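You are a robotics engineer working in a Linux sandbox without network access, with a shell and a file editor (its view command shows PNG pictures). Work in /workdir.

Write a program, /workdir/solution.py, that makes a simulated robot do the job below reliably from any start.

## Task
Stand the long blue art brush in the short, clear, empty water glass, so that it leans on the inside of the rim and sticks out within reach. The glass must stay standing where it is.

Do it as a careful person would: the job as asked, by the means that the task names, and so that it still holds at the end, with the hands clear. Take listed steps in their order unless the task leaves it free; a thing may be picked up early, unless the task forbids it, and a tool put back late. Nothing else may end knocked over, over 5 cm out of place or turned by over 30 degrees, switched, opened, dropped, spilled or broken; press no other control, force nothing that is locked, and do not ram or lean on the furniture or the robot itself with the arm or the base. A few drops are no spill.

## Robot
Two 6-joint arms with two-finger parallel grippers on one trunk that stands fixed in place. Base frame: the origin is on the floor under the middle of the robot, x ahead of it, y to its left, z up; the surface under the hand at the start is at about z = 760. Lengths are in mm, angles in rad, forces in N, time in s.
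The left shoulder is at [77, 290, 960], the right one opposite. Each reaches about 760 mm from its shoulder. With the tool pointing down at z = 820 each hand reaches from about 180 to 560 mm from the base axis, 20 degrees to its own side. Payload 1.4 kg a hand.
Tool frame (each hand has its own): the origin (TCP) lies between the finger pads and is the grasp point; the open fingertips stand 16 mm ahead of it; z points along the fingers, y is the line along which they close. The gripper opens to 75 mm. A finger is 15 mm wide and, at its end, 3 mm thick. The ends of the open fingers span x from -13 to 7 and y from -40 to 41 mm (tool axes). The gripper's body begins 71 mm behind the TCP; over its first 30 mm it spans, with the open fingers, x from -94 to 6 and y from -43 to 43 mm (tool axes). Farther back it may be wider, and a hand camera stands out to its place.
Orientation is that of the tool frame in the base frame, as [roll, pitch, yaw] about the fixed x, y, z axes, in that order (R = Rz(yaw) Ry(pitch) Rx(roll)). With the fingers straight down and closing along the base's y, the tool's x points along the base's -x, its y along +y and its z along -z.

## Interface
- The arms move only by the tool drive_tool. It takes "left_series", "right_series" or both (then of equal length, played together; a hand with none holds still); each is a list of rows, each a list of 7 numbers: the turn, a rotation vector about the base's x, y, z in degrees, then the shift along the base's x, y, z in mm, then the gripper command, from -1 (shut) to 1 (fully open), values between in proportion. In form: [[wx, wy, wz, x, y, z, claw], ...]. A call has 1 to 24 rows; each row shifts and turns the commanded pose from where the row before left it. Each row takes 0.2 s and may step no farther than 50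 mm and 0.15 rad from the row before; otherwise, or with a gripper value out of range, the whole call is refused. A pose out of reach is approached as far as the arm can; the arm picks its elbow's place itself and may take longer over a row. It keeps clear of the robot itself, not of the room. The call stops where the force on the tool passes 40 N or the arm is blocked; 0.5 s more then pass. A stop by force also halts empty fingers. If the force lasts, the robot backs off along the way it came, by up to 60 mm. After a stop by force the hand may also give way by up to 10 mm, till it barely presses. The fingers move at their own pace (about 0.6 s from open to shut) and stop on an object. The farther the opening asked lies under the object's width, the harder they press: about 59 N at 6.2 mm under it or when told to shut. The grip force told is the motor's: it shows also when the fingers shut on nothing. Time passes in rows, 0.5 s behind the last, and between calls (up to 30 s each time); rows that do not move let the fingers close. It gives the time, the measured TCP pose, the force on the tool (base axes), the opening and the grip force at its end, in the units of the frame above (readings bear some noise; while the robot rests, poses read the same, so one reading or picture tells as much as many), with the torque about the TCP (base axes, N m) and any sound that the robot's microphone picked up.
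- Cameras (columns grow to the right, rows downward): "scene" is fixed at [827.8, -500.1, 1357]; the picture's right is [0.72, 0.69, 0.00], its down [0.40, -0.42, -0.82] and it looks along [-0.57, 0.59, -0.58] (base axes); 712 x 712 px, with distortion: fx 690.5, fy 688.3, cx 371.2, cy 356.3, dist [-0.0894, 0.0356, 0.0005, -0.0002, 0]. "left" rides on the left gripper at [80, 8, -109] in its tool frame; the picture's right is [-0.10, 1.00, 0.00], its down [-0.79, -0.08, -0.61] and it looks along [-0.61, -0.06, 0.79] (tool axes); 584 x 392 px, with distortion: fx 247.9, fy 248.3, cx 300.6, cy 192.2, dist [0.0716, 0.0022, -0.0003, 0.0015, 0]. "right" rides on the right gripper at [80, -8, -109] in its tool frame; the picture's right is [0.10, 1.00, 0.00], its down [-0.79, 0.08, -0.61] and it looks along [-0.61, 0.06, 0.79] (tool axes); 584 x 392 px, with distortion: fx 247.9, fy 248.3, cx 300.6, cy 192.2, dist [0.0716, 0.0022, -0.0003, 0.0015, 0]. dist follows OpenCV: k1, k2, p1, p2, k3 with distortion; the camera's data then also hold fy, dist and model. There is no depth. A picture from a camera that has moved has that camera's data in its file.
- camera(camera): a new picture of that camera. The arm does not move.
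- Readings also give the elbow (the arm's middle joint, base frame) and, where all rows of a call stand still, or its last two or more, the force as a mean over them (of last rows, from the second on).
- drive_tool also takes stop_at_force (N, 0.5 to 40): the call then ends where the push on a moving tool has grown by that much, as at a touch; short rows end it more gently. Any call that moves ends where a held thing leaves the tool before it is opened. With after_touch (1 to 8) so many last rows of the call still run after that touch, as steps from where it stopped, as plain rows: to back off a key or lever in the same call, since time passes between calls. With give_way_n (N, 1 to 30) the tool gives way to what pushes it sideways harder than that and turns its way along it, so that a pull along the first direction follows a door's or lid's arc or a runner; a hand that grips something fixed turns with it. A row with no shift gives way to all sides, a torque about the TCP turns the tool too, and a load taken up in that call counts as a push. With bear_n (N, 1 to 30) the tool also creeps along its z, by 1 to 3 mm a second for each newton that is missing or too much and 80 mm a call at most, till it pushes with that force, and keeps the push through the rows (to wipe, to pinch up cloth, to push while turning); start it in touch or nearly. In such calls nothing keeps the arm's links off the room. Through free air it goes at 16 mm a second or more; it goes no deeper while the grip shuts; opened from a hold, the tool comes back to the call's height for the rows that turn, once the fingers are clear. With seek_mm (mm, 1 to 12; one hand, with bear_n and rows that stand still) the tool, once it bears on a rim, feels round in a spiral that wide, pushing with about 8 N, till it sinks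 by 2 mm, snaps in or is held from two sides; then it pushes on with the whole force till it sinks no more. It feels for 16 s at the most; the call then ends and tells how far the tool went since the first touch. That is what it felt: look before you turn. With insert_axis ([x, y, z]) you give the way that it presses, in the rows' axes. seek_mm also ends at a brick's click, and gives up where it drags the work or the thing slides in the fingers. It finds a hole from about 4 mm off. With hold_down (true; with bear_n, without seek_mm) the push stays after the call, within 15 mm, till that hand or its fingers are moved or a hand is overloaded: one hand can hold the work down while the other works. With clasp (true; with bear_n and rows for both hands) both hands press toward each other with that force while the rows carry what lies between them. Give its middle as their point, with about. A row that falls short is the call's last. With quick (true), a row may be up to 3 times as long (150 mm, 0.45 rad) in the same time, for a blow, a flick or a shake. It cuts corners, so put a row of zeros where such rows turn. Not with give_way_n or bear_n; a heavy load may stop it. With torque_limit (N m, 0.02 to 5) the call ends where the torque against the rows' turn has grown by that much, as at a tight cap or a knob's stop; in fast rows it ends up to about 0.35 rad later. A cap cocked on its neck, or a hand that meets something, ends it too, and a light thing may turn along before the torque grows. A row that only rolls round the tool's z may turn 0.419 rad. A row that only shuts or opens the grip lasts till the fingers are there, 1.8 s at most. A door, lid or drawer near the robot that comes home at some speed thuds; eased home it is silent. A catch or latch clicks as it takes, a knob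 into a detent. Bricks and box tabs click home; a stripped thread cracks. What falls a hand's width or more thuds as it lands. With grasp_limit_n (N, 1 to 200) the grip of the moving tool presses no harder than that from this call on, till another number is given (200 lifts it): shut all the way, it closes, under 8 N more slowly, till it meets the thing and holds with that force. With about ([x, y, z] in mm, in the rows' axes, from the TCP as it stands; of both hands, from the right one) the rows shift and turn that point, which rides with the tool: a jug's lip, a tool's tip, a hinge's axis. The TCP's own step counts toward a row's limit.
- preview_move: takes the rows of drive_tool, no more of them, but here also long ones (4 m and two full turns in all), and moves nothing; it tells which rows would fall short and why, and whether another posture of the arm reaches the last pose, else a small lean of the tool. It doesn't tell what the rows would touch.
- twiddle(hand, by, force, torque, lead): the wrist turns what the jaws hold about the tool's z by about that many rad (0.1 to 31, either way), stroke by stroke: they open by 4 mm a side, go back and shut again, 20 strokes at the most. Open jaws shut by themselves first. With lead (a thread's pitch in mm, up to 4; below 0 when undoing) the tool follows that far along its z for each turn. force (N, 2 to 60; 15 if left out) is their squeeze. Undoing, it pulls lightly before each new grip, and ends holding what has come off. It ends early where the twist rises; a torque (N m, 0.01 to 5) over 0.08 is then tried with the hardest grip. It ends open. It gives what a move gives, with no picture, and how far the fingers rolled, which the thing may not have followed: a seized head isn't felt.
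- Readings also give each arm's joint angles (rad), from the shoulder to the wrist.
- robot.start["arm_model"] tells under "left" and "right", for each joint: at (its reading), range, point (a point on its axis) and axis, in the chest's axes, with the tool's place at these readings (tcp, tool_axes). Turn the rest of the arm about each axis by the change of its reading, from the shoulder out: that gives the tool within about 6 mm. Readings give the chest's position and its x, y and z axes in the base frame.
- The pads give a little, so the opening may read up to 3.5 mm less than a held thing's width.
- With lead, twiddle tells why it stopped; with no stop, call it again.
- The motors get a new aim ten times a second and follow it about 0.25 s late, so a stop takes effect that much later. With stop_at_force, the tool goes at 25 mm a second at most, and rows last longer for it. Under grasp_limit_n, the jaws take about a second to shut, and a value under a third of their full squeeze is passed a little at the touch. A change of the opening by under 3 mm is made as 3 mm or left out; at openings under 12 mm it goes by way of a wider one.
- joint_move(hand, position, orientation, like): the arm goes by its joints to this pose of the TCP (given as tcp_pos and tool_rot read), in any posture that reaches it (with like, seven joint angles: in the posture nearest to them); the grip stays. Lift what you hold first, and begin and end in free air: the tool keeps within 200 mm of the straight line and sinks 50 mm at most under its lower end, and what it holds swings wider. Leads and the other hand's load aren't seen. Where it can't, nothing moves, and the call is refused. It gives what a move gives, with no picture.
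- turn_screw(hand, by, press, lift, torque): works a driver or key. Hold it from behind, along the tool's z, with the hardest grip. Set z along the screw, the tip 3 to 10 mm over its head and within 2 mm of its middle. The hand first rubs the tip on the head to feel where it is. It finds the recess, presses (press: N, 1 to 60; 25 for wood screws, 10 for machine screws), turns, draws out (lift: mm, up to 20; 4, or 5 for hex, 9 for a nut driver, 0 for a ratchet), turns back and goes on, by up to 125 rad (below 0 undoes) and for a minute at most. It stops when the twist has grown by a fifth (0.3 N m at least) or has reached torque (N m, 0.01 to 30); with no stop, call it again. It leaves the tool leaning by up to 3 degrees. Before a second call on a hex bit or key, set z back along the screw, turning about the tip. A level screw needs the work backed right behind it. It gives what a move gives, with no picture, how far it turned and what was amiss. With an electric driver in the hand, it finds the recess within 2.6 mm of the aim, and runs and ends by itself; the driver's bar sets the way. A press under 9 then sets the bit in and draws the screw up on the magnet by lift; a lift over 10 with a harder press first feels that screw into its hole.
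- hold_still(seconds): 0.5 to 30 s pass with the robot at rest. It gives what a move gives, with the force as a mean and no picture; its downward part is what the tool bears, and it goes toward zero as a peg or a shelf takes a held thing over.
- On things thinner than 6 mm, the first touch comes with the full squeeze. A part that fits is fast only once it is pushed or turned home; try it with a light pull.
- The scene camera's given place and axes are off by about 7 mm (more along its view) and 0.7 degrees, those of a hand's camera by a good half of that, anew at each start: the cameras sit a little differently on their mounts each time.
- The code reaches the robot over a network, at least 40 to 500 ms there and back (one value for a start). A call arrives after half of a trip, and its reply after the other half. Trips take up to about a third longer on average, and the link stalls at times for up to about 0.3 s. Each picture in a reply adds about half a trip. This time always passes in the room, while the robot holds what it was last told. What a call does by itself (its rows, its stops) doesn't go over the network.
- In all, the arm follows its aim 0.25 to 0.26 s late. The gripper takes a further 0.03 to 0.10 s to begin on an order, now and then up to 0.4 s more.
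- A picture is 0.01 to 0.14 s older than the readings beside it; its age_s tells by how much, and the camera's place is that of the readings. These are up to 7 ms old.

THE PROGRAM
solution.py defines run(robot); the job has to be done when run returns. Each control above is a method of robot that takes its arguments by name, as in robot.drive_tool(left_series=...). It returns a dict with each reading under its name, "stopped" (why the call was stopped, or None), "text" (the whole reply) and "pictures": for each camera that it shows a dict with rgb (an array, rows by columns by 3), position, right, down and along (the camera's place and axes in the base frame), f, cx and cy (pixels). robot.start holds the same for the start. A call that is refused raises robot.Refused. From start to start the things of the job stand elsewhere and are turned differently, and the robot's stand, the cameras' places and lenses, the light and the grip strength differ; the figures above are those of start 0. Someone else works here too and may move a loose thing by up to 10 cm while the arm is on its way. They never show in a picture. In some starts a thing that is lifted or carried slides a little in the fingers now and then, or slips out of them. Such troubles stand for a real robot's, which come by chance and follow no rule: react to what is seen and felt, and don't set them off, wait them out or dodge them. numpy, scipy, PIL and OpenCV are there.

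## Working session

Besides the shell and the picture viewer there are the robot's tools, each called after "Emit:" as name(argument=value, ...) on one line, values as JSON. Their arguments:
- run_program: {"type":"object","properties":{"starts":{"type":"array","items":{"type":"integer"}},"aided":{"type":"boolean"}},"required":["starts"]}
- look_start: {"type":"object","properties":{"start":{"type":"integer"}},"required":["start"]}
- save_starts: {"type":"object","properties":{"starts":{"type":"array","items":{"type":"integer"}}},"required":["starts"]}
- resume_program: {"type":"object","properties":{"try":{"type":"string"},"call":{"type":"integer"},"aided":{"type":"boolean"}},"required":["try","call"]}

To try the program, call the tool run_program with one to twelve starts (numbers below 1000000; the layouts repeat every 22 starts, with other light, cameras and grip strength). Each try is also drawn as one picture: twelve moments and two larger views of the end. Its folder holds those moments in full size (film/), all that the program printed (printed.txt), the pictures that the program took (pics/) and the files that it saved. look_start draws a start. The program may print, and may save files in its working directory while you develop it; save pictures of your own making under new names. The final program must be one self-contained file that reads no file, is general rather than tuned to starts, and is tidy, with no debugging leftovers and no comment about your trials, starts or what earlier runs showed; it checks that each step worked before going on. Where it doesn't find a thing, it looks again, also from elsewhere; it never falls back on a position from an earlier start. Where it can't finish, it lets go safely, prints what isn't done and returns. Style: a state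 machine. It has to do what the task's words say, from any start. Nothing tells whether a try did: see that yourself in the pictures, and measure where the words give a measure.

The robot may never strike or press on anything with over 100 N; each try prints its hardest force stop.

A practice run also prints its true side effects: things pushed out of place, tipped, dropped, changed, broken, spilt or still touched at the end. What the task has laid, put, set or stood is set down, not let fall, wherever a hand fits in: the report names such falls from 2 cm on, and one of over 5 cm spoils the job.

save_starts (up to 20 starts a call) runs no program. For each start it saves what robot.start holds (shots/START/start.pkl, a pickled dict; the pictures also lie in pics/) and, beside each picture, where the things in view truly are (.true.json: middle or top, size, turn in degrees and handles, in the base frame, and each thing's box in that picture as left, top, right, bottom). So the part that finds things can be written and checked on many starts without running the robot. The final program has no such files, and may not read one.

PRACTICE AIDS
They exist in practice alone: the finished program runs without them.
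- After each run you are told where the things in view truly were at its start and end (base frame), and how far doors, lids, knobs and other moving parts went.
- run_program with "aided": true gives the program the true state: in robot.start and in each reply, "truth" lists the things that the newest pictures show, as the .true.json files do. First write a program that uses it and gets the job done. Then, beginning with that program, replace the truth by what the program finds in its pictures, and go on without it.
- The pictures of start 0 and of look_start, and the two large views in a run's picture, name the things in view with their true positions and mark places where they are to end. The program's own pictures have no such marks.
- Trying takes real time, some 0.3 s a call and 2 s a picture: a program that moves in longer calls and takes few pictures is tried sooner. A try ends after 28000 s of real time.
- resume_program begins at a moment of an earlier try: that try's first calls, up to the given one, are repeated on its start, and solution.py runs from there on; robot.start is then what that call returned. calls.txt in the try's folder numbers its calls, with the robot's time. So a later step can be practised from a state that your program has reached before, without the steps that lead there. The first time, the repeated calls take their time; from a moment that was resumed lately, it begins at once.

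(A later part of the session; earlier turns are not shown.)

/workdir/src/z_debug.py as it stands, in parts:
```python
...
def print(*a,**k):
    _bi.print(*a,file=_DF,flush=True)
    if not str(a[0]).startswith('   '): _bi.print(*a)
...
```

```bash
cd /workdir && cat src/c_arm.py src/d_plan.py
```

```text
# --------------------------------------------------------------------- arm

FULL_OPENING = 75.0
POST_FRONT = 50.0
PLATE_FRONT, PLATE_TOP = 195.0, 900.0


@lru_cache
def hand_spheres(opening):
    """Spheres (x, y, z, radius) in the tool frame that cover the fingers, the gripper and the camera."""
    fingers = []
    for z, radius, back in ((12, 4, -7), (4, 4.5, -14), (-6, 6, -22), (-18, 8, -34), (-32, 10.5, -50), (-48, 13, -82)):
        for x in np.linspace(6 - radius, back, 2 + int((6 - radius - back) / (1.5 * radius))):
            fingers += [(x, side * (opening / 2 + radius - 0.5), z, radius) for side in (-1, 1)]
    body = [(x, y, -82, 22) for x in (-14, -44, -76) for y in (-34, 0, 34)]
    wrist = [(-44, 0, -110, 34), (-44, 0, -140, 34), (-44, 0, -170, 36)]
    camera = [(15, 0, -124, 10), (35, 0, -122, 10), (55, 0, -121, 10), (88, 0, -119, 22)]
    return np.array(fingers + body + wrist + camera, float)


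HAND_SPHERES = len(hand_spheres(0.0))
FINGER_SPHERES = HAND_SPHERES - 16
GRIPPER_SPHERES = FINGER_SPHERES + 9


class Arm:
    """Kinematics of one arm: a turret, three parallel joints, then wrist yaw and roll."""

    TURRET_TO_SHOULDER = 20.0
    UPPER_ARM = 264.0
    FOREARM = np.hypot(245.0, 60.0)
    FOREARM_KINK = np.arctan2(60.0, 245.0)
    WRIST_LINK = 74.0
    WRIST_IN_TOOL = np.array([-44.0, 0.0, -166.3])

    def __init__(self, side, start):
        model = start["arm_model"][side]
        self.side = side
        self.sign = 1.0 if side == "left" else -1.0
        self.turret = np.array(start["chest position"]) + (*model["point"][0][:2], 0.0)
        self.low, self.high = np.delete(np.array(model["range"]), 2, 0).T

    def joints(self, pose):
        """The joint angles for poses (..., ), and by how much the arm could still stretch there."""
        wrist = pose.p + pose.R @ self.WRIST_IN_TOOL - self.turret
        x, z = pose.R[..., 0], pose.R[..., 2]
        azimuth = np.arctan2(wrist[..., 1], wrist[..., 0])
        outward, sideways = heading(azimuth), heading(azimuth + np.pi / 2)
        pitch = np.pi / 2 - np.arctan2(np.sum(z * outward, -1), -z[..., 2])
        yaw = np.arcsin(np.clip(np.sum(z * sideways, -1), -1.0, 1.0))
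        under = -outward * np.sin(pitch)[..., None] - UP * np.cos(pitch)[..., None]
        roll = np.arctan2(np.sum(x * np.cross(z, under), -1), np.sum(x * under, -1))
        out = norm(wrist[..., :2]) - self.TURRET_TO_SHOULDER - self.WRIST_LINK * np.cos(pitch)
        rise = wrist[..., 2] + self.WRIST_LINK * np.sin(pitch)
        a, b, c = self.UPPER_ARM, self.FOREARM, np.hypot(out, rise)
        shoulder = np.pi / 2 - np.arctan2(rise, out) - np.arccos(np.clip((a * a + c * c - b * b) / (2 * a * c), -1, 1))
        elbow = np.pi + self.FOREARM_KINK - np.arccos(np.clip((a * a + b * b - c * c) / (2 * a * b), -1, 1))
        q = [-self.sign * azimuth, shoulder, elbow, pitch - shoulder - elbow + np.pi / 2,
             np.pi / 2 + self.sign * yaw, -self.sign * roll]
        return np.stack(q, -1), a + b - c

    def links(self, q):
        """Shoulder, elbow, wrist pitch and wrist yaw points, the wrist yaw axis and the tool's pose."""
        azimuth = -self.sign * q[..., 0]
        outward, sideways = heading(azimuth), heading(azimuth + np.pi / 2)

        def sloping(dip):
            return outward * np.cos(dip)[..., None] - UP * np.sin(dip)[..., None]

        forearm_dip = q[..., 1] + q[..., 2] - np.pi / 2
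        pitch = forearm_dip + q[..., 3]
        shoulder = self.turret + self.TURRET_TO_SHOULDER * outward
        elbow = shoulder + self.UPPER_ARM * sloping(q[..., 1] - np.pi / 2)
        knuckle = elbow + self.FOREARM * sloping(forearm_dip - self.FOREARM_KINK)
        wrist = knuckle + self.WRIST_LINK * sloping(pitch)
        yaw, roll = (self.sign * (q[..., 4] - np.pi / 2))[..., None], (-self.sign * q[..., 5])[..., None]
        z = sloping(pitch) * np.cos(yaw) + sideways * np.sin(yaw)
        under = sloping(pitch + np.pi / 2)
        x = under * np.cos(roll) + np.cross(z, under) * np.sin(roll)
        R = np.stack([x, np.cross(z, x), z], -1)
        return shoulder, elbow, knuckle, wrist, -under, Pose(wrist - R @ self.WRIST_IN_TOOL, R)

    def pose(self, q):
        return self.links(q)[-1]

    def slack(self, pose):
        """Room left to the nearest limit, in rad; 100 mm of stretch count as 1 rad."""
        q, stretch = self.joints(pose)
        return np.minimum(np.minimum(q - self.low, self.high - q).min(-1), stretch / 100.0)

    def drawn_in(self, pose, spare):
        """The poses, drawn in toward the shoulder where the arm would have less than spare left to stretch."""
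        inward = unit((self.turret - pose.p - pose.R @ self.WRIST_IN_TOOL) * (1, 1, 0))
        return shifted(pose, inward * np.clip(spare - self.joints(pose)[1], 0.0, 25.0)[..., None])

    def spheres(self, pose, opening):
        """Spheres that cover the hand, then the arm, at these poses."""
        shoulder, elbow, knuckle, wrist, yaw_axis, _ = self.links(self.joints(pose)[0])
        parts = [(wrist + 45 * yaw_axis, 36), (wrist + 75 * yaw_axis, 36), (knuckle + 35 * yaw_axis, 36)]
        parts += [(knuckle + share * (elbow - knuckle), 44) for share in np.linspace(0, 1, 6)]
        parts += [(elbow + share * (shoulder - elbow), 44) for share in (0.25, 0.5, 0.75, 1.0)]
        links = np.stack([np.insert(centre, 3, radius, -1) for centre, radius in parts], -2)
        return np.concatenate([carried(pose, hand_spheres(opening)), links], -2)


def glass_gap(spheres, glass):
    """How far the spheres (..., n, 4) stay from the glass, taken as a solid cylinder."""
    beside = norm(spheres[..., :2] - glass[:2]) - GLASS_RADIUS
    above = spheres[..., 2] - RIM_Z
    outside = np.hypot(np.maximum(beside, 0), np.maximum(above, 0)) + np.minimum(np.maximum(beside, above), 0)
    return (outside - spheres[..., 3]).min(-1)


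def table_gap(spheres):
    return (spheres[..., 2] - spheres[..., 3]).min(-1) - TABLE_Z


def trunk_gap(spheres):
    """How far the spheres stay from the plate that bears the arms, and ahead of the post on it."""
    x, _, z, radius = np.moveaxis(spheres, -1, 0)
    return (np.minimum(np.maximum(x - PLATE_FRONT, z - PLATE_TOP), x - POST_FRONT) - radius).min(-1)


def spheres_gap(spheres, others):
    a, b = spheres[..., :3], others[:, :3]
    square = np.sum(a * a, -1)[..., None] - 2 * a @ b.T + np.sum(b * b, -1)
    return (np.sqrt(np.maximum(square, 0.0)) - spheres[..., None, 3] - others[:, 3]).min((-1, -2))


def carried(pose, spheres):
    """Spheres given in the tool frame, at these poses."""
    centres = pose.p[..., None, :] + spheres[:, :3] @ np.swapaxes(pose.R, -1, -2)
    return np.concatenate([centres, np.broadcast_to(spheres[:, 3:], (*centres.shape[:-1], 1))], -1)


def brush_spheres(brush, count=12, radius=BRUSH_RADIUS):
    return np.c_[along(brush, np.linspace(0.0, BRUSH_LENGTH, count)), np.full(count, radius)]


def standing_zone(glass):
    """Spheres that cover a brush standing in the glass, to whichever side it leans."""
    return np.c_[ring(glass + 70.0 * UP, 6, 50.0), np.full(6, 50.0)]


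def shifted(pose, shift):
    return Pose(pose.p + shift, pose.R)


def pick(poses, index):
    return Pose(poses.p[index], poses.R[index])


def to_tool(pose, brush):
    return Brush((brush.butt - pose.p) @ pose.R, brush.axis @ pose.R)


def to_base(pose, held):
    return Brush(pose.p + pose.R @ held.butt, pose.R @ held.axis)


def shortfall(value, wanted):
    """0 where the value is as wanted or more, rising to 1 where it is 0."""
    return np.maximum(1 - value / wanted, 0.0) ** 2



# ---------------------------------------------------------------- planning

PINCH_OPENING = 34.0
RELEASE_OPENING = 60.0
FINGERTIPS = np.array([0.0, 0.0, 11.5])
HOVER_HEIGHT = 60.0
GLASS_DEPTH = RIM_Z - GLASS_FLOOR_Z
APPROACH_DEPTH = -62.0
LEAN = np.radians(13.0)
SWINGS = np.radians((0.0, 18.0, 36.0, 54.0, 72.0, 90.0))

Grasp = namedtuple("Grasp", "bristles_down reach camera_down pitch roll")
Grasp.__doc__ = """Which end goes into the glass, how far from that end the fingers pinch, whether the hand's
camera is on the side of that end, and how the hand tilts along the brush (pitch) and about it (roll)."""


def lower_end(brush, grasp):
    """The end that goes into the glass, and the direction from there up the brush."""
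    if grasp.bristles_down:
        return brush.butt + BRUSH_LENGTH * brush.axis, -brush.axis
    return brush.butt, brush.axis


def pinch_place(grasp):
    """How far from the free end of the handle the fingers pinch."""
    return BRUSH_LENGTH - grasp.reach if grasp.bristles_down else grasp.reach


def grasp_pose(brush, grasp):
    """The tool's pose for this grasp; its roll may be an array."""
    tip, up = lower_end(brush, grasp)
    x = unit((-up if grasp.camera_down else up) * (1, 1, 0))
    rolled = turn(np.multiply.outer(grasp.roll, x)) @ np.stack([x, np.cross(-UP, x), -UP], 1)
    return Pose(tip + grasp.reach * up - rolled @ FINGERTIPS, rolled @ turn((0.0, -grasp.pitch, 0.0)))


def hover_pose(arm, pose):
    return arm.drawn_in(shifted(pose, HOVER_HEIGHT * UP), 14.0)


def swung(held, grasp, angle):
    """The held brush after its lower end has swung that far about the pinch, away from the hand."""
    axis = turn((0.0, -angle if grasp.camera_down else angle, 0.0)) @ held.axis
    return Brush(along(held, pinch_place(grasp)) - pinch_place(grasp) * axis, axis)


def seated(held, grasp):
    """The held brush, moved to pass through the fingertips."""
    return Brush(FINGERTIPS - pinch_place(grasp) * held.axis, held.axis)


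def swing_spheres(held, grasp):
    """Spheres in the tool frame over all the places that the brush takes if its weight swings it in the fingers."""
    return np.concatenate([brush_spheres(swung(held, grasp, angle), 5, 8.0) for angle in SWINGS])


def tip_offset(up, depth):
    """From the glass's axis to the tip, so that the part of the brush in the glass has most room all round."""
    slope = up * (1, 1, 0) / up[..., 2:]
    return -slope * np.clip(depth, 0.0, GLASS_DEPTH) * 0.47


def insertion_pose(R, held, grasp, glass, depth):
    """The tool's pose, turned as R, with the held brush's tip that far below the rim."""
    tip, up = lower_end(held, grasp)
    return Pose(glass + tip_offset(R @ up, depth) - depth * UP - R @ tip, R)


def standing_turns(held, grasp, step):
    """Orientations of the tool that stand the held brush up, and how much each is disliked.

    A lean toward one finger is liked: the opening finger then lowers the brush
    onto the rim. A slant between the fingers is not, since the brush may swing out of it.
    """
    up = lower_end(held, grasp)[1]
    side = unit(np.array([0.0, 1.0, 0.0]) - up * up[1])
    azimuth, lean, slant = grid(np.arange(0, 2 * np.pi, step), np.radians((-19, -13, -7, 0, 7, 13, 19)),
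                                np.radians((-12, -6, 0, 6, 12)))
    level = heading(azimuth)
    ahead = np.cross(UP, level)
    frames = np.stack([np.broadcast_to(UP, level.shape), level, ahead], 2)
    R = turn(lean[:, None] * ahead + slant[:, None] * level) @ frames @ np.stack([up, side, np.cross(up, side)])
    return R, 0.5 * ((np.abs(lean) - LEAN) / 0.15) ** 2 + 0.5 * (slant / 0.11) ** 2


def sight_points(R, held, grasp, glass):
    """The poses over the glass and in it, each with the points of brush and rim that the cameras need to see."""
    tip, up = lower_end(held, grasp)
    stretch = tip + np.outer((60.0, 80.0, 100.0) if grasp.bristles_down else (0.0, 40.0, 80.0), up)
    sights = []
    for depth in (APPROACH_DEPTH / 2, GLASS_DEPTH):
        pose = insertion_pose(R, held, grasp, glass, depth)
        points = pose.p[..., None, :] + stretch @ np.swapaxes(R, -1, -2)
        sights.append((pose, np.concatenate([points, np.broadcast_to(ring(glass, 6), (*R.shape[:-2], 6, 3))], -2)))
    return sights


def insertion_costs(arm, R, held, grasp, glass, eyes):
    """The cost of inserting with each of these orientations; infinite where that can't be done."""
    approach, final = (insertion_pose(R, held, grasp, glass, depth) for depth in (APPROACH_DEPTH, GLASS_DEPTH))
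    slack = np.minimum.reduce([arm.slack(pose) for pose in (approach, final, shifted(final, -30.0 * R[..., 2]))])
    costs = np.full(len(R), np.inf)
    able = np.flatnonzero(slack > 0.05)
    spheres = arm.spheres(pick(final, able), RELEASE_OPENING)
    room, height, behind = glass_gap(spheres, glass), table_gap(spheres), trunk_gap(spheres[:, :HAND_SPHERES])
    cost = 4 * shortfall(slack[able], 0.3) + 8 * shortfall(room, 32.0) + 4 * shortfall(height, 85.0)
    cost += 2 * shortfall(behind, 80.0)
    for pose, points in sight_points(R[able], held, grasp, glass):
        for eye in eyes:
            cost += 1.5 * np.mean(sight_gap(eye, points, arm.spheres(pose, 9.0)) < 10.0, -1)
    costs[able] = np.where((room > 10.0) & (height > 32.0) & (behind > 20.0), cost, np.inf)
    return costs


def plan_insertion(arm, held, grasp, glass, eyes, near=None):
    """The best orientation to insert with, and its cost; near is an orientation to keep close to."""
    R, dislike = standing_turns(held, grasp, np.radians(10.0 if near is None else 5.0))
    if near is not None:
        dislike += 3 * norm(rotvec_between(near, R))
    costs = insertion_costs(arm, R, held, grasp, glass, eyes) + dislike
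    return R[costs.argmin()], costs.min()


def route(arm, start, goal, glass, obstacles, load=np.zeros((1, 4))):
    """Poses from start to goal, bowed in the joints so as to keep clear of everything; None if that fails.

    obstacles are spheres in the room, load are spheres in the tool frame.
    While the glass is unknown (None), the path keeps above the height of its rim.
    """
    wanted = np.array([90.0, 30.0, 100.0, 70.0, 60.0, 45.0])
    needed = np.array([35.0, 0.0, 45.0, 20.0, 15.0, 6.0])
    weights = np.array([1.0, 0.3, 1.0, 1.0, 0.5, 1.0]) / 40.0
    first, last = arm.joints(start)[0], arm.joints(goal)[0]
    share, waves = np.linspace(0.0, 1.0, 33)[:, None], np.arange(1, 5)

    def joints(bows):
        return first + share * (last - first) + np.sin(np.pi * share * waves) @ bows.reshape(-1, 6)

    def gaps(bows):
        q = joints(bows)
        path = arm.pose(q)
        own, cargo = arm.spheres(path, PINCH_OPENING), carried(path, load)
        both = np.concatenate([cargo, own], 1)
        return np.stack([table_gap(own), table_gap(cargo),
                         table_gap(both) + TABLE_Z - RIM_Z if glass is None else glass_gap(both, glass),
                         spheres_gap(both, obstacles), trunk_gap(both[:, :len(load) + HAND_SPHERES]),
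                         300.0 * np.minimum(q - arm.low, arm.high - q).min(1)], 1)

    def errors(bows):
        return np.r_[(np.maximum(wanted - gaps(bows), 0.0) * weights).ravel(), 4.0 * bows * np.repeat(waves, 6)]

    for shoulder_lift in (0.0, 0.3, 0.6):
        bows = np.zeros(6 * len(waves))
        bows[1] = -shoulder_lift
        bows += least_squares(lambda change: errors(bows + change), 0.0 * bows, ftol=0.005, max_nfev=20).x
        found = gaps(bows)
        if np.all(found.min(0) > np.minimum(found[[0, -1]].min(0), needed) - 4.0):
            return arm.pose(joints(bows))
    return None


def grasp_options(arm, brush, glass):
    """For each way to pinch, the roll that costs least, as (cost, grasp)."""
    rolls = np.radians(np.arange(-28.0, 28.1, 2.0))
    for bristles_down, camera_down, reach, pitch in product(
            (False, True), (False, True), (146.0, 156.0, 166.0, 184.0), np.radians((-15, 0, 10, 20, 30, 40))):
        grasp = Grasp(bristles_down, reach, camera_down, pitch, rolls)
        pose = grasp_pose(brush, grasp)
        hover = hover_pose(arm, pose)
        slack = np.minimum(arm.slack(pose), arm.slack(hover))
        if slack.max() < 0.06:
            continue
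        spheres = arm.spheres(pose, PINCH_OPENING)
        room = np.minimum(glass_gap(spheres, glass), glass_gap(arm.spheres(hover, PINCH_OPENING), glass))
        height = np.minimum(table_gap(spheres[:, FINGER_SPHERES:]), trunk_gap(spheres[:, :HAND_SPHERES]))
        cost = (4 * shortfall(slack, 0.22) + 4 * shortfall(arm.joints(pose)[1], 55.0) + 8 * shortfall(room, 60.0)
                + 3 * shortfall(height, 45.0) + (rolls / 0.2) ** 2 + ((pitch - 0.15) / 0.45) ** 2
                + ((reach - 156.0) / 20.0) ** 2 + 2.5 * bristles_down)
        cost[(slack < 0.06) | (room < 18.0) | (height < 15.0)] = np.inf
        if np.isfinite(cost.min()):
            yield cost.min(), grasp._replace(roll=rolls[cost.argmin()])


def plan_job(arms, brush, glass, eye, tried):
    """The arm, grasp and orientation at the glass that serve the pick and the insertion best, or None.

    tried counts how often each arm has already used each way to pinch.
    """
    options = sorted(((cost + 0.7 * tried[arm, grasp[:4]], arm, grasp) for arm in arms
                      for cost, grasp in grasp_options(arm, brush, glass)), key=lambda option: option[0])
    plans, best = [], np.inf
    for cost, arm, grasp in options:
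        if cost > best + 0.5:
            break
        R, insertion_cost = plan_insertion(arm, to_tool(grasp_pose(brush, grasp), brush), grasp, glass, [eye])
        if np.isfinite(insertion_cost):
            plans.append((cost + insertion_cost, arm, grasp, R))
            best = min(best, cost + insertion_cost)
    for _, arm, grasp, R in sorted(plans, key=lambda plan: plan[0])[:8]:
        pose = grasp_pose(brush, grasp)
        held = to_tool(pose, brush)
        other_shoulder = np.r_[arm.turret * (1, -1, 1), 60.0][None]
        if route(arm, hover_pose(arm, pose), insertion_pose(R, held, grasp, glass, APPROACH_DEPTH), glass,
                 other_shoulder, swing_spheres(held, grasp)):
            return arm, grasp, R
    return None


def backdrop_darkness(scene, eyes, glass):
    """How dark the table is (0 to 1) where it lies behind the rim for each of these eyes, going by the scene view."""
    lines = ring(glass, 12) - eyes[:, None]
    behind = eyes[:, None] + lines * (TABLE_Z - eyes[:, None, 2:]) / lines[..., 2:]
    darkness = np.percentile(scene.grey, 85) - scene.sample(scene.grey, scene.project(behind))
    return np.where(scene.shows(behind), np.clip(darkness - 0.3, 0.0, 1.0), 0.3).mean(-1)


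def plan_lookouts(arm, mount, glass, obstacles, sights, scene):
    """Poses from which this arm's camera sees the insertion past its own fingers, best first.

    mount is the camera's pose in the tool frame, obstacles are spheres to keep
    clear of, and sights are pairs of spheres and the points to be seen past them.
    """
    azimuth, elevation, distance, aside = grid(
        np.radians(np.arange(0.0, 360.0, 12.0)), np.radians((28, 38, 48, 58)), (240.0, 280.0, 330.0, 390.0, 460.0),
        np.radians((-34.0, -26.0, 26.0, 34.0)))
    back = heading(azimuth) * np.cos(elevation)[:, None] + UP * np.sin(elevation)[:, None]
    eye = glass + distance[:, None] * back
    level = heading(azimuth - np.pi / 2)
    in_camera = unit(np.stack([np.tan(aside), np.full_like(aside, -0.3), np.ones_like(aside)], 1))
    right = unit(np.cross((0.0, 1.0, 0.0), in_camera))
    R = (np.stack([-back, level, np.cross(-back, level)], 2)
         @ np.stack([in_camera, right, np.cross(in_camera, right)], 1) @ mount.R.T)
    poses = Pose(eye - R @ mount.p, R)
    slack = arm.slack(poses)
    able = np.flatnonzero(slack > 0.1)
    if not able.size:
        return []
    poses, eye = pick(poses, able), eye[able]
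    spheres = arm.spheres(poses, 0.0)
    room, behind = spheres_gap(spheres, obstacles), trunk_gap(spheres[:, :HAND_SPHERES])
    crossing = np.sin(angle_between((eye - glass) * (1, 1, 0), (scene.origin - glass) * (1, 1, 0)))
    cost = (2 * shortfall(slack[able], 0.3) + 6 * shortfall(room, 90.0) + 2 * shortfall(behind, 85.0)
            + 2 * (1 - crossing) ** 2 + distance[able] / 150.0 + ((elevation[able] - 0.66) / 0.3) ** 2
            + 2.5 * backdrop_darkness(scene, eye, glass))
    for hiding, points in sights:
        cost += 3 * np.mean(sight_gap(eye, points, hiding) < 10.0, -1)
        cost += 3 * np.mean(sight_gap(scene.origin, points, spheres) < 25.0, -1)
    cost[(room < 35.0) | (table_gap(spheres) < 140.0) | (behind < 25.0)] = np.inf
    return [pick(poses, index) for index in np.argsort(cost) if np.isfinite(cost[index])]


def overlook_pose(arm, x, y):
    """Fingers down, high over the table on this arm's side, with the camera turned to the table's middle."""
    p = np.array([x, arm.sign * y, TABLE_Z + 250.0])
    behind = unit((p - (650.0, 0.0, 0.0)) * (1, 1, 0))
    return Pose(p, np.stack([behind, np.cross(-UP, behind), -UP], 1))
```

```bash
cd /workdir && cat src/e_rig.py; sed -n 1,260p src/f_job.py
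```

```text
# ------------------------------------------------------------------- robot

class Halted(Exception):
    """A move was stopped or refused, or ended far from its aim."""


class Rig:
    """The robot with its latest readings, and the pose and opening last asked of each hand."""

    def __init__(self, robot):
        self.robot = robot
        self.reading = dict(robot.start)
        self.arms = [Arm(side, robot.start) for side in ("left", "right")]
        self.aim = {arm: self.pose(arm) for arm in self.arms}
        self.opening = {arm: self.width(arm) for arm in self.arms}

    def pose(self, arm):
        return Pose(np.array(self.reading[arm.side + "_tcp_pos"], float),
                    Rotation.from_euler("xyz", self.reading[arm.side + "_tool_rot"]).as_matrix())

    def width(self, arm):
        return float(self.reading[arm.side + "_gripper_width"])

    def spheres(self, arm):
        return arm.spheres(self.pose(arm), self.width(arm))

    def other(self, arm):
        return self.arms[1 - self.arms.index(arm)]

    def mount(self, arm):
        """The pose of the hand's camera in the tool frame."""
        start = self.robot.start
        picture = start["pictures"][arm.side]
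        R = Rotation.from_euler("xyz", start[arm.side + "_tool_rot"]).as_matrix()
        axes = np.stack([picture["right"], picture["down"], picture["along"]], 1)
        return Pose((np.array(picture["position"]) - start[arm.side + "_tcp_pos"]) @ R, R.T @ axes)

    def look(self, arm=None):
        """A new view from this arm's camera, or else from the scene camera."""
        name = arm.side if arm else "scene"
        picture = self.robot.camera(camera=name)["pictures"][name]
        parts = [self.spheres(each) for each in self.arms]
        if arm is None:
            return View(picture, np.concatenate(parts))
        parts[self.arms.index(arm)] = self.spheres(arm)[:GRIPPER_SPHERES]
        pose = self.pose(arm)
        return View(picture, np.concatenate(parts), pose.p + pose.R @ arm.WRIST_IN_TOOL)

    def halt(self, arm, reason):
        self.aim[arm] = self.pose(arm)
        raise Halted(reason)

    def drive(self, arm, rows):
        """Play the rows. Where they aren't played in full, the robot goes on from the pose that it got to."""
        cut_short = False
        for first in range(0, len(rows), 24):
            try:
                self.reading.update(self.robot.drive_tool(**{arm.side + "_series": rows[first:first + 24]}))
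            except self.robot.Refused as refusal:
                self.halt(arm, refusal)
            if self.reading["stopped"]:
                self.halt(arm, self.reading["stopped"])
            cut_short |= "out of reach" in self.reading["text"]
        if cut_short:
            self.aim[arm] = self.pose(arm)

    def follow(self, arm, path, pace=25.0, opening=None):
        """Go through the poses of the path at about pace mm a row, easing in and out."""
        if opening is not None:
            self.opening[arm] = opening
        p = np.vstack([self.aim[arm].p, arm.drawn_in(path, 5.0).p])
        R = np.concatenate([[self.aim[arm].R], path.R.reshape(-1, 3, 3)])
        effort = np.maximum(norm(np.diff(p, axis=0)), 280.0 * norm(rotvec_between(R[:-1], R[1:]))) / pace + 1e-6
        effort = np.r_[0.0, np.cumsum(effort)]
        speed = np.r_[0.5, np.ones(int(effort[-1])), 0.5]
        marks = np.r_[0.0, np.cumsum(speed)] * effort[-1] / speed.sum()
        p = np.stack([np.interp(marks, effort, column) for column in p.T], 1)
        R = Slerp(effort, Rotation.from_matrix(R))(np.minimum(marks, effort[-1])).as_matrix()
        claw = np.full(len(speed), 2 * self.opening[arm] / FULL_OPENING - 1)
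        self.aim[arm] = Pose(p[-1], R[-1])
        self.drive(arm, np.c_[np.degrees(rotvec_between(R[:-1], R[1:])), np.diff(p, axis=0), claw].tolist())
        if norm(self.pose(arm).p - p[-1]) > 45.0:
            self.halt(arm, "the hand fell short of its aim")

    def nudge(self, arm, target, pace=12.0):
        """Move the aim by what the read pose lacks to the target, which makes up for the joints' friction."""
        now, aim = self.pose(arm), self.aim[arm]
        lead, twist = limited(aim.p - now.p, 16.0), limited(rotvec_between(now.R, aim.R), 0.1)
        self.follow(arm, Pose(target.p + lead, target.R @ turn(twist @ now.R)), pace)

    def settle(self, arm, target, pace=12.0, tolerance=2.0):
        for _ in range(3):
            self.nudge(arm, target, pace)
            if norm(self.pose(arm).p - target.p) < tolerance:
                break

    def trail(self, arm):
        """How far the hand stays above its aim, by friction or because something bears it."""
        return self.pose(arm).p[2] - self.aim[arm].p[2]

    def ease(self, arm, trail):
        """Stop pushing down: raise the aim till the hand stays no more than trail above it."""
        if self.trail(arm) > trail + 2.0:
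            self.follow(arm, shifted(self.aim[arm], (self.trail(arm) - trail) * UP))

    def grip(self, arm, opening, rows=1):
        """Open or shut the fingers to this width, over so many rows, and let them get there."""
        widths = np.r_[np.linspace(self.width(arm), opening, rows + 1)[1:], opening, opening]
        self.opening[arm] = opening
        self.drive(arm, [[0.0] * 6 + [float(np.clip(2 * width / FULL_OPENING - 1, -1, 1))] for width in widths])



# ----------------------------------------------------------- state machine

Fitting = namedtuple("Fitting", "depth astray tip_room rim_room")
Fitting.__doc__ = """How far the brush's tip is below the rim and off its best line, and how much
room the brush has to the glass's wall at its tip and where it passes the rim."""


def fitting(brush, grasp, glass):
    tip, up = lower_end(brush, grasp)
    depth = RIM_Z - tip[2]
    wall = np.interp(depth, (0.0, GLASS_DEPTH), (RIM_RADIUS - 1.5, GLASS_FLOOR_RADIUS))
    crossing = tip + up * max(depth, 0.0) / max(up[2], 0.1)
    return Fitting(depth, norm((tip - glass - tip_offset(up, depth))[:2]), wall - 1.5 - norm((tip - glass)[:2]),
                   RIM_RADIUS - 1.5 - BRUSH_RADIUS - norm((crossing - glass)[:2]))


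def standing_brush(grasp, glass, lean, azimuth):
    """A brush on the floor of the glass that leans so far to that side."""
    up = heading(azimuth) * np.sin(lean) + UP * np.cos(lean)
    tip = glass + tip_offset(up, GLASS_DEPTH) - GLASS_DEPTH * UP
    return Brush(tip + BRUSH_LENGTH * up, -up) if grasp.bristles_down else Brush(tip, up)


class Job:
    """Each state is a method that does one step, checks it and returns the next state, or None at the end."""

    MOST_STEPS = 90
    MOST_ENTRIES = 6
    STAGES = (-22.0, 30.0, 78.0, GLASS_DEPTH - 3.0)

    def __init__(self, robot):
        self.rig = Rig(robot)
        self.scene_eye = np.array(robot.start["pictures"]["scene"]["position"], float)
        self.glass = None             # the middle of the rim
        self.brush = None             # the brush where it lies
        self.held = None              # the brush in the tool frame, while it is gripped
        self.may_stand = False        # the brush left the fingers at the glass and was not found lying since
        self.arm = self.grasp = self.insertion_turn = self.picked_at = None
        self.lookouts = []            # poses for the free hand's camera, the one in use first
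        self.rims = {}                # the last sighting of the rim from the scene camera and from a hand
        self.tried = Counter()
        self.entries = 0              # tries at the glass with the present grip
        self.trouble = "the brush is not in the glass"

    @property
    def watcher(self):
        return self.rig.other(self.arm)

    def run(self):
        state = self.survey
        for _ in range(self.MOST_STEPS):
            print(state.__name__)
            try:
                state = state()
            except Halted as halt:
                state = self.setback(f"a move was halted ({halt})", self.recover)
            if state is None:
                return
        self.give_up()

    def setback(self, trouble, next_state):
        print(f"  {trouble}")
        self.trouble = trouble
        return next_state

    # -- states

    def survey(self):
        """Find the glass and the lying brush, from ever more places."""
        rim = handle = None
        for view in self.vantages():
            if rim is None:
                found = self.rim_in(view, anywhere=True)
                rim, self.glass = (Sighting(view, None, found), rim_centre(found)) if found else (None, None)
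            if handle is None and (found := search_brush(view)) and not self.may_be_standing(view, found[1]):
                guess, handle = found[0], Sighting(view, found[1], None)
            if rim and handle:
                sightings = [handle._replace(rim=rim.rim)] if rim.view is handle.view else [handle, rim]
                fit = Fit(sightings, guess, self.glass, Doubt(40.0, 0.3, 40.0))
                self.brush, self.glass = fit.brush, fit.glass
                return self.plan
        return self.setback("the brush was not found on the table" if rim else "the glass was not found", self.give_up)

    def plan(self):
        """Choose the arm, the grasp, the way into the glass and the places to watch it from."""
        plan = plan_job(self.rig.arms, self.brush, self.glass, self.scene_eye, self.tried)
        if plan is None:
            return self.setback("neither hand can take the brush where it lies and reach the glass", self.give_up)
        self.arm, self.grasp, self.insertion_turn = plan
        self.tried[self.arm, self.grasp[:4]] += 1
        pose = grasp_pose(self.brush, self.grasp)
        self.choose_lookouts(to_tool(pose, self.brush), [pose, hover_pose(self.arm, pose)])
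        return self.post_lookout

    def post_lookout(self):
        """Bring the free hand to where its camera sees the rim."""
        if not self.go_to_lookout():
            return self.setback("the free hand found no place from which it sees the glass",
                                self.put_back if self.held else self.step_back)
        view = self.rig.look(self.watcher)
        if self.glass_moved(self.rig.look(), view):
            return self.replan if self.held else self.plan
        if self.rim_in(view) is None:
            self.drop_lookout()
            return self.post_lookout
        return self.carry if self.held else self.approach

    def approach(self):
        """Hover over the brush and check that it, and the glass, are still as planned."""
        self.travel(self.arm, hover_pose(self.arm, grasp_pose(self.brush, self.grasp)), PINCH_OPENING)
        views = [self.rig.look(self.arm), self.rig.look()]
        if not self.find_lying_brush(views, 40.0):
            return self.setback("the brush is not where it was", self.survey)
        self.may_stand = False
        pose = grasp_pose(self.brush, self.grasp)
        room = glass_gap(self.arm.spheres(pose, PINCH_OPENING), self.glass)
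        if self.glass_moved(views[1]) or self.arm.slack(pose) < 0.05 or room < 10.0:
            return self.plan
        return self.descend

    def descend(self):
        """Straddle the brush, with a look on the way down and another when the fingertips touch the table."""
        rig, arm = self.rig, self.arm
        rig.settle(arm, shifted(grasp_pose(self.brush, self.grasp), 26.0 * UP), tolerance=5.0)
        if not self.find_lying_brush([rig.look(arm)], 15.0):
            return self.setback("the brush is not under the hand", self.step_back)
        target = grasp_pose(self.brush, self.grasp)
        rig.settle(arm, shifted(target, 16.0 * UP), tolerance=4.0)
        self.touch_down(target)
        if not self.find_lying_brush([rig.look(arm)], 12.0):
            return self.setback("the brush is not under the hand", self.step_back)
        aside = along(to_tool(rig.pose(arm), self.brush), pinch_place(self.grasp))[1]
        if abs(aside) > PINCH_OPENING / 2 - BRUSH_RADIUS:
            return self.setback("the brush is not between the fingers", self.step_back)
        return self.pinch

    def pinch(self):
        """Shut the fingers and lift; the opening tells whether the brush came along."""
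        rig, arm = self.rig, self.arm
        lying = to_tool(rig.pose(arm), self.brush)
        axis, place = unit(lying.axis * (1, 0, 1)), pinch_place(self.grasp)
        self.held, self.entries = Brush(along(lying, place) * (1, 0, 1) - place * axis, axis), 0
        self.picked_at = rig.pose(arm)
        rig.grip(arm, 0.0, rows=4)
        if self.holding():
            rig.follow(arm, hover_pose(arm, self.picked_at), pace=12.0)
        return self.carry if self.holding() else self.recover

    def carry(self):
        """Turn the brush upright on the way to a place well above the glass."""
        if self.glass_moved(self.rig.look()):
            return self.replan
        self.travel(self.arm, insertion_pose(self.insertion_turn, self.held, self.grasp, self.glass, APPROACH_DEPTH))
        return self.aim if self.holding() else self.recover

    def aim(self):
        """Measure how the brush now sits in the fingers, and turn the hand to suit."""
        rig, arm = self.rig, self.arm
        scene, side = rig.look(), rig.look(self.watcher)
        if self.glass_moved(scene, side):
            return self.replan
        pose = rig.pose(arm)
        guesses = [to_base(pose, swung(self.held, self.grasp, angle)) for angle in (*SWINGS, -SWINGS[1])]
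        fit = self.measure(chain([scene, side], self.other_lookouts()), guesses, Doubt(18.0, 0.5, 25.0))
        if not self.holding():
            return self.recover
        if fit is None:
            return self.setback("the held brush could not be measured against the glass", self.replan)
        self.held, self.glass = to_tool(pose, fit.brush), fit.glass
        tip, up = lower_end(self.held, self.grasp)
        self.grasp = self.grasp._replace(reach=min(self.grasp.reach, (FINGERTIPS - tip) @ up))
        R, cost = plan_insertion(arm, seated(self.held, self.grasp), self.grasp, self.glass, [self.scene_eye], pose.R)
        if np.isinf(cost) or norm(rotvec_between(pose.R, R)) > 0.25:
            return self.replan
        rig.nudge(arm, insertion_pose(R, self.held, self.grasp, self.glass, self.STAGES[0] - 10.0))
        return self.insert

    def insert(self):
        """Lower the brush in stages, measuring it against the rim after each, till its tip is at the glass's floor."""
        rig, arm = self.rig, self.arm
        stage = self.STAGES[0]
        for _ in range(10):
            borne = self.bring_tip(stage)
            if not self.holding():
                return self.recover
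            pose = rig.pose(arm)
            fit = self.track(to_base(pose, self.held))
            if fit is None:
                return self.setback("the brush or the glass is not seen as expected", self.back_out)
            self.held, self.glass = to_tool(pose, fit.brush), fit.glass
            now = fitting(fit.brush, self.grasp, self.glass)
            room = min(now.tip_room, now.rim_room)
            if now.depth > 0.0 and room < -4.0:
                return self.setback("the brush missed the opening", self.back_out)
            if now.depth > GLASS_DEPTH - (30.0 if borne else 8.0):
                return self.release
            if borne:
                return self.setback("something stopped the brush above the floor of the glass", self.back_out)
            if now.astray < 7.0 or (now.depth > 0.0 and room > 13.0):
                stage = next((depth for depth in self.STAGES if depth > stage), stage)
        return self.setback("the brush could not be brought to the floor of the glass", self.back_out)

    def release(self):
        """Open slowly, so that the brush sinks against the rim, and draw the hand back off it."""
        rig, arm = self.rig, self.arm
        self.held, self.may_stand = None, True
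        rig.ease(arm, 4.0)
        rig.grip(arm, RELEASE_OPENING, rows=8)
        pose, other = rig.aim[arm], rig.spheres(self.watcher)
        for length in (80.0, 65.0, 50.0, 30.0):
            back = shifted(pose, length * (0.1 * UP - pose.R[:, 2]))
            if arm.slack(back) > 0.02 and spheres_gap(arm.spheres(back, RELEASE_OPENING), other) > 10.0:
                break
        rig.follow(arm, back, pace=10.0)
        self.clear_off(arm)
        return self.verify

    def verify(self):
        """See whether the brush stands on the floor of the glass and touches the rim from inside."""
        guesses = [standing_brush(self.grasp, self.glass, 0.0, 0.0)]
        guesses += [standing_brush(self.grasp, self.glass, 0.45, azimuth) for azimuth in np.arange(8) * np.pi / 4]
        fit = self.measure(self.closing_views(), guesses, Doubt(30.0, 0.5, 25.0))
        if fit:
            now = fitting(fit.brush, self.grasp, fit.glass)
            if now.depth > GLASS_DEPTH - 25.0 and now.tip_room > -12.0 and abs(now.rim_room) < 9.0:
                return self.finish
        return self.setback("the brush was not seen standing in the glass", self.survey)

    def finish(self):
        for arm in self.rig.arms:
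            with suppress(Halted):
                self.clear_off(arm)
        print("Done: the brush stands in the glass and leans on the rim.")
        return None

    def back_out(self):
        """Lift the brush out of the glass for a new try."""
        self.lift_out()
        return self.replan

    def replan(self):
        """Plan the way into the glass anew for the brush as it is held; after many tries, take it anew."""
        self.entries += 1
        held = seated(self.held, self.grasp)
        self.insertion_turn, cost = plan_insertion(self.arm, held, self.grasp, self.glass, [self.scene_eye])
        if np.isinf(cost) or self.entries > self.MOST_ENTRIES:
            return self.setback("the brush can't be put into the glass as it is held", self.put_back)
        self.choose_lookouts(held, [])
        return self.post_lookout

    def put_back(self):
        self.lay_down()
        return self.step_back

    def step_back(self):
        """Lift the empty hand off the table, to find everything anew."""
        pose = self.rig.pose(self.arm)
        if pose.p[2] < TABLE_Z + HOVER_HEIGHT:
```

```bash
cd /workdir && sed -n 260,530p src/f_job.py
```

```text
        if pose.p[2] < TABLE_Z + HOVER_HEIGHT:
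            self.rig.follow(self.arm, hover_pose(self.arm, pose), opening=PINCH_OPENING)
        return self.survey

    def recover(self):
        """Go on after a halted move or a lost brush."""
        if self.holding():
            return self.back_out
        if self.held is None:
            return self.survey if self.arm is None else self.step_back
        at_glass = self.tip_over_glass()
        self.held = None
        if not at_glass:
            self.rig.grip(self.arm, PINCH_OPENING)
        return self.setback("the brush is not in the fingers", self.release if at_glass else self.step_back)

    def give_up(self):
        if self.holding():
            with suppress(Halted):
                self.lift_out()
                self.lay_down()
                self.step_back()
        print(f"Not done: the brush is not known to stand in the glass; {self.trouble}.")
        return None

    # -- moves

    def travel(self, arm, goal, opening=None):
        """Take a hand to the goal, clear of the glass, the brush and the other arm."""
        rig = self.rig
        obstacles, load = [rig.spheres(rig.other(arm))], np.zeros((1, 4))
        if self.held and arm is self.arm:
            load = swing_spheres(self.held, self.grasp)
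        elif self.held:
            obstacles.append(carried(rig.pose(self.arm), swing_spheres(self.held, self.grasp)))
        if self.may_stand and self.glass is not None:
            obstacles.append(standing_zone(self.glass))
        path = route(arm, rig.aim[arm], goal, self.glass, np.concatenate(obstacles), load)
        if path is None:
            raise Halted("no free way leads there")
        rig.follow(arm, path, pace=24.0 if self.held else 32.0, opening=opening)

    def touch_down(self, target):
        """Go down to the target and on till the table stops the hand, so that it rests there lightly."""
        rig, arm = self.rig, self.arm
        rig.nudge(arm, shifted(target, -3.0 * UP), pace=5.0)
        for _ in range(8):
            height = rig.pose(arm).p[2]
            rig.follow(arm, shifted(rig.aim[arm], -5.0 * UP), pace=5.0)
            if height - rig.pose(arm).p[2] < 1.5 or height < target.p[2] - 10.0:
                break
        rig.ease(arm, 9.0)

    def bring_tip(self, depth):
        """Shift the hand till the tip is on its line into the glass at this depth; True if something bears it first."""
        rig, arm = self.rig, self.arm
        for _ in range(3):
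            pose = rig.pose(arm)
            target = insertion_pose(pose.R, self.held, self.grasp, self.glass, depth)
            lacking = target.p - pose.p
            if norm(lacking[:2]) < 4.0 and -3.5 < lacking[2] < 7.0:
                break
            rig.nudge(arm, target, pace=8.0)
            if lacking[2] < -3.5 and pose.p[2] - rig.pose(arm).p[2] < 1.2 and rig.trail(arm) > 12.0:
                return True
        return False

    def lift_out(self):
        pose = self.rig.pose(self.arm)
        rise = fitting(to_base(pose, self.held), self.grasp, self.glass).depth - APPROACH_DEPTH
        if self.tip_over_glass() and rise > 0.0:
            self.rig.follow(self.arm, shifted(self.rig.aim[self.arm], rise * UP), pace=10.0)

    def lay_down(self):
        """Lay the held brush where it was taken from, and let go."""
        self.travel(self.arm, hover_pose(self.arm, self.picked_at))
        self.touch_down(self.picked_at)
        self.held = None
        self.rig.grip(self.arm, PINCH_OPENING, rows=3)

    def clear_off(self, arm):
        """Unless the hand is well clear of the glass and whatever stands in it, shift it the way that gains most room."""
        start = self.rig.aim[arm]
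        azimuth, elevation, length = grid(np.radians(np.arange(0, 360, 20)), np.radians((0, 25, 50, 75)), (50.0, 90.0))
        ways = (heading(azimuth) * np.cos(elevation)[:, None] + UP * np.sin(elevation)[:, None]) * length[:, None]
        steps = start.p + ways[:, None] * np.linspace(0.0, 1.0, 5)[:, None]
        poses = Pose(steps, np.broadcast_to(start.R, (*steps.shape, 3)))
        spheres = arm.spheres(poses, self.rig.width(arm))
        room = np.minimum(spheres_gap(spheres, standing_zone(self.glass)), glass_gap(spheres, self.glass))
        free = np.minimum.reduce([spheres_gap(spheres, self.rig.spheres(self.rig.other(arm))),
                                  trunk_gap(spheres[..., :HAND_SPHERES, :]), 600.0 * arm.slack(poses)])[:, 1:]
        merit = np.where((free.min(1) > 15.0) & (room.min(1) > room[:, 0] - 1.0), room.mean(1), -np.inf)
        if room[0, 0] < 70.0 and np.isfinite(merit.max()):
            self.rig.follow(arm, shifted(start, ways[merit.argmax()]), pace=18.0)

    # -- the free hand's camera

    def choose_lookouts(self, held, other_poses):
        """Rank the places for the free hand that are clear of the holding arm here, at the glass and at other_poses."""
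        rig, arm = self.rig, self.arm
        over, *_ = poses = [insertion_pose(self.insertion_turn, held, self.grasp, self.glass, depth)
                            for depth in (APPROACH_DEPTH, GLASS_DEPTH)]
        obstacles = [arm.spheres(pose, PINCH_OPENING) for pose in (*poses, *other_poses, rig.pose(arm))]
        obstacles += [standing_zone(self.glass), carried(over, swing_spheres(held, self.grasp))]
        sights = [(arm.spheres(pose, 9.0), points)
                  for pose, points in sight_points(self.insertion_turn, held, self.grasp, self.glass)]
        self.lookouts = plan_lookouts(self.watcher, rig.mount(self.watcher), self.glass, np.concatenate(obstacles),
                                      sights, rig.look())

    def drop_lookout(self):
        self.lookouts = [each for each in self.lookouts if norm(each.p - self.lookouts[0].p) > 90.0]

    def go_to_lookout(self):
        """Move the free hand to the best lookout that it can get to; False if there is none."""
        while self.lookouts:
            with suppress(Halted):
                if norm(self.lookouts[0].p - self.rig.aim[self.watcher].p) > 1.0:
                    self.travel(self.watcher, self.lookouts[0], 0.0)
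                return True
            self.drop_lookout()
        return False

    def other_lookouts(self):
        """Views of the glass from the next few lookouts."""
        for _ in range(3):
            self.drop_lookout()
            if self.go_to_lookout():
                yield self.rig.look(self.watcher)

    def closing_views(self):
        """Views of the glass once both hands are empty: as they stand, then with each hand as the watcher in turn."""
        rig = self.rig
        yield rig.look()
        yield rig.look(self.watcher)
        for _ in rig.arms:
            self.arm = self.watcher
            parked = rig.spheres(self.arm)
            self.lookouts = plan_lookouts(self.watcher, rig.mount(self.watcher), self.glass,
                                          np.concatenate([parked, standing_zone(self.glass)]),
                                          [(parked, ring(self.glass, 6))], rig.look())
            if self.go_to_lookout():
                yield rig.look(self.watcher)
            yield from self.other_lookouts()

    # -- looking

    def vantages(self):
        """Views of the table: first without moving, then with the hands drawn aside, then from over it."""
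        rig = self.rig
        yield rig.look()
        for arm in rig.arms:
            yield rig.look(arm)
        for (x, y), arm in product(((270.0, 330.0), (290.0, 150.0), (370.0, 260.0)), rig.arms):
            pose = overlook_pose(arm, x, y)
            if self.may_stand and self.glass is not None:
                if spheres_gap(arm.spheres(pose, PINCH_OPENING), standing_zone(self.glass)) < 30.0:
                    continue
            with suppress(Halted):
                self.travel(arm, pose, PINCH_OPENING)
            yield rig.look()
            yield rig.look(arm)

    def holding(self):
        return self.held is not None and 1.2 < self.rig.width(self.arm) < 13.0

    def tip_over_glass(self):
        tip = lower_end(to_base(self.rig.pose(self.arm), self.held), self.grasp)[0]
        return norm((tip - self.glass)[:2]) < 2 * GLASS_RADIUS

    def may_be_standing(self, view, handle):
        """Whether a brush that seems to lie may be the one that was left in the glass."""
        return self.may_stand and (self.glass is None or abs(handle.normal @ (self.glass - view.origin)) < 45.0)

    def last_rim(self, view):
        last = self.rims.get(view.on_hand)
        return last if last and norm(last.eye - view.origin) < 0.5 else None

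    def rim_in(self, view, anywhere=False):
        """The rim as this view shows it; a fuller sighting from the same place holds while the rim is still there."""
        last = self.last_rim(view)
        rim = None if self.glass is None else see_rim(view, self.glass)
        if last and score_rings(view, last.ring[None])[0] > 0.25:
            if rim is None or rim.cover <= (last.cover if norm(rim_shift(last, rim)) < 8.0 else min(last.cover, 0.55)):
                return last
        if anywhere and (rim is None or rim.cover < 0.55):
            rim = max(filter(None, (rim, search_rim(view))), key=lambda each: each.cover, default=None)
        if rim:
            self.rims[view.on_hand] = rim
        return rim

    def glass_moved(self, *views):
        """Whether the first of these views that shows the glass has it elsewhere; its new place is then noted."""
        for view in views:
            last, rim = self.last_rim(view), self.rim_in(view, anywhere=True)
            if rim:
                shift = rim_shift(last, rim) if last else rim_centre(rim) - self.glass
                if norm(shift) < (12.0 if last else 55.0):
                    return False
                print("  the glass has moved")
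                self.glass, self.rims = self.glass + shift, {view.on_hand: rim}
                return True
        return False

    def find_lying_brush(self, views, band):
        """Refine where the brush lies as the hand reads it; False unless the first view shows it within band."""
        sightings = [Sighting(view, see_brush(view, self.brush, band, 50.0), None) for view in views]
        if sightings[0].handle is None:
            return False
        fit = Fit(sightings, self.brush, self.glass, Doubt(band / 2, 0.1, 1.0))
        brush = fit.brush_as_read(0)
        ends = np.array([0.0, BRUSH_LENGTH])
        if fit.misfit > 6.0 or norm(along(brush, ends) - along(self.brush, ends)).max() > band + 15.0:
            return False
        self.brush = brush
        return True

    def sighting(self, view, rim, guess, band, slack):
        """The brush near the guess, with the rim. An end of the handle isn't trusted in the glass or at the fingers."""
        handle = see_brush(view, guess, band, slack)
        if handle is None:
            return None
        marks = {end for end in handle.marks if along(guess, end)[2] > rim.ring[:, 2].mean()
                 and not (self.held and abs(end - pinch_place(self.grasp)) < 35.0)}
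        return Sighting(view, handle._replace(marks=marks), rim)

    def sightings(self, view, guesses, slack):
        """The different brushes that this view shows near the guesses, the clearest first."""
        rim = self.rim_in(view)
        if rim is None:
            return []
        offset = rim.ring.mean(0) - self.glass
        seen = (self.sighting(view, rim, Brush(guess.butt + offset, guess.axis), 30.0, slack) for guess in guesses)
        found = []
        for each in sorted(filter(None, seen), key=lambda each: -each.handle.strength):
            if all(abs(each.handle.normal @ other.handle.normal) < 0.998 for other in found):
                found.append(each)
        return found[:3]

    def measure(self, views, guesses, doubt):
        """Fit the upright brush and the glass to two of the views, taking no more of these than it needs.

        A first fit finds the line of the brush; along that line its ends are then looked for.
        """
        anchor, earlier = pinch_place(self.grasp), []
        for view in views:
            latest = self.sightings(view, guesses, 0.0)
            for pair in product(earlier, latest):
                line = agreeing_fit(pair, guesses[0], self.glass, doubt, anchor)
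                if line is None:
                    continue
                pair = [self.sighting(each.view, each.rim, line.brush_as_read(index), 9.0, 40.0) or each
                        for index, each in enumerate(pair)]
                fit = agreeing_fit(pair, guesses[0], self.glass, doubt, anchor)
                if fit and any(each.handle.marks for each in fit.sightings):
                    return fit
            earlier += latest
        return None

    def track(self, guess):
        """Follow the brush from where it was last measured; one view will do if the other doesn't show it."""
        views = (self.rig.look(self.watcher), self.rig.look())
        seen = [sighting for view in views for sighting in self.sightings(view, [guess], 20.0)]
        return agreeing_fit(seen, guess, self.glass, Doubt(4.0, 0.08, 2.0), pinch_place(self.grasp)) if seen else None


def run(robot):
    Job(robot).run()
```

```bash
cd /workdir && cp -r src dev/src_v4 && python3 - <<'E'
import ast,re,collections
src=open('solution.py').read()
t=ast.parse(src)
names=collections.Counter()
for n in ast.walk(t):
    if isinstance(n,ast.Name) and isinstance(n.ctx,ast.Load): names[n.id]+=1
    if isinstance(n,ast.Attribute) and isinstance(n.ctx,ast.Load): names[n.attr]+=1
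for n in ast.walk(t):
    if isinstance(n,(ast.FunctionDef,ast.ClassDef)) and names[n.name]==0: print('unused def',n.name)
    if isinstance(n,ast.Name) and isinstance(n.ctx,ast.Store) and names[n.id]==0: print('unused var',n.id,n.lineno)
    if isinstance(n,ast.Attribute) and isinstance(n.ctx,ast.Store) and names[n.attr]==0: print('unused attr',n.attr,n.lineno)
    if isinstance(n,(ast.Import,ast.ImportFrom)):
        for a in n.names:
            if names[a.asname or a.name]==0: print('unused import',a.name)
    if isinstance(n,ast.FunctionDef):
        loc={x.id for x in ast.walk(n) if isinstance(x,ast.Name) and isinstance(x.ctx,ast.Load)}
        for x in ast.walk(n):
            if isinstance(x,ast.Name) and isinstance(x.ctx,ast.Store) and x.id not in loc and x.id!='_': print('unused local',n.name,x.id)
        for a in n.args.args:
            if a.arg not in loc and a.arg!='self': print('unused arg',n.name,a.arg)
for i,l in enumerate(src.split('\n'),1):
    if len(l)>120: print('long',i,len(l))
    if l!=l.rstrip(): print('trail',i)
for m in re.finditer(r'\n\n\n\n',src): print('triple blank',src[:m.start()].count('\n'))
for m in re.finditer(r'[^\n]\n\n# ---',src): print('single blank before section',src[:m.start()].count('\n'))
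E
tail -c 200 src/b_vision.py | cat -A | tail -5; tail -c 200 src/c_arm.py | cat -A | tail -5; head -3 src/c_arm.py src/d_plan.py src/e_rig.py src/f_job.py
```

```text
unused attr __doc__ 36
unused attr __doc__ 96
unused attr __doc__ 99
unused def __init__
unused def __init__
unused def __init__
unused attr __doc__ 606
unused def __init__
unused attr __doc__ 967
unused def __init__
unused var _ 228
unused var _ 283
unused var _ 324
unused var _ 547
unused var _ 792
unused var _ 942
unused var _ 1014
unused var _ 1145
unused var _ 1267
unused var _ 1277
unused var _ 1345
unused var _ 1355
unused var _ 331
unused var _ 525
unused var _ 1321
long 1302 122
triple blank 589
triple blank 959
single blank before section 425
single blank before section 848
   for count in range(len(marks), -1, -1):$
        fit = min(map(fit_with, combinations(marks, count)), key=lambda each: each.cost)$
        if fit.misfit < 4.0:$
            return fit$
    return None$
$
def shortfall(value, wanted):$
    """0 where the value is as wanted or more, rising to 1 where it is 0."""$
    return np.maximum(1 - value / wanted, 0.0) ** 2$
$
==> src/c_arm.py <==

# --------------------------------------------------------------------- arm


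==> src/d_plan.py <==


# ---------------------------------------------------------------- planning

==> src/e_rig.py <==

# ------------------------------------------------------------------- robot


==> src/f_job.py <==


# ----------------------------------------------------------- state machine
```

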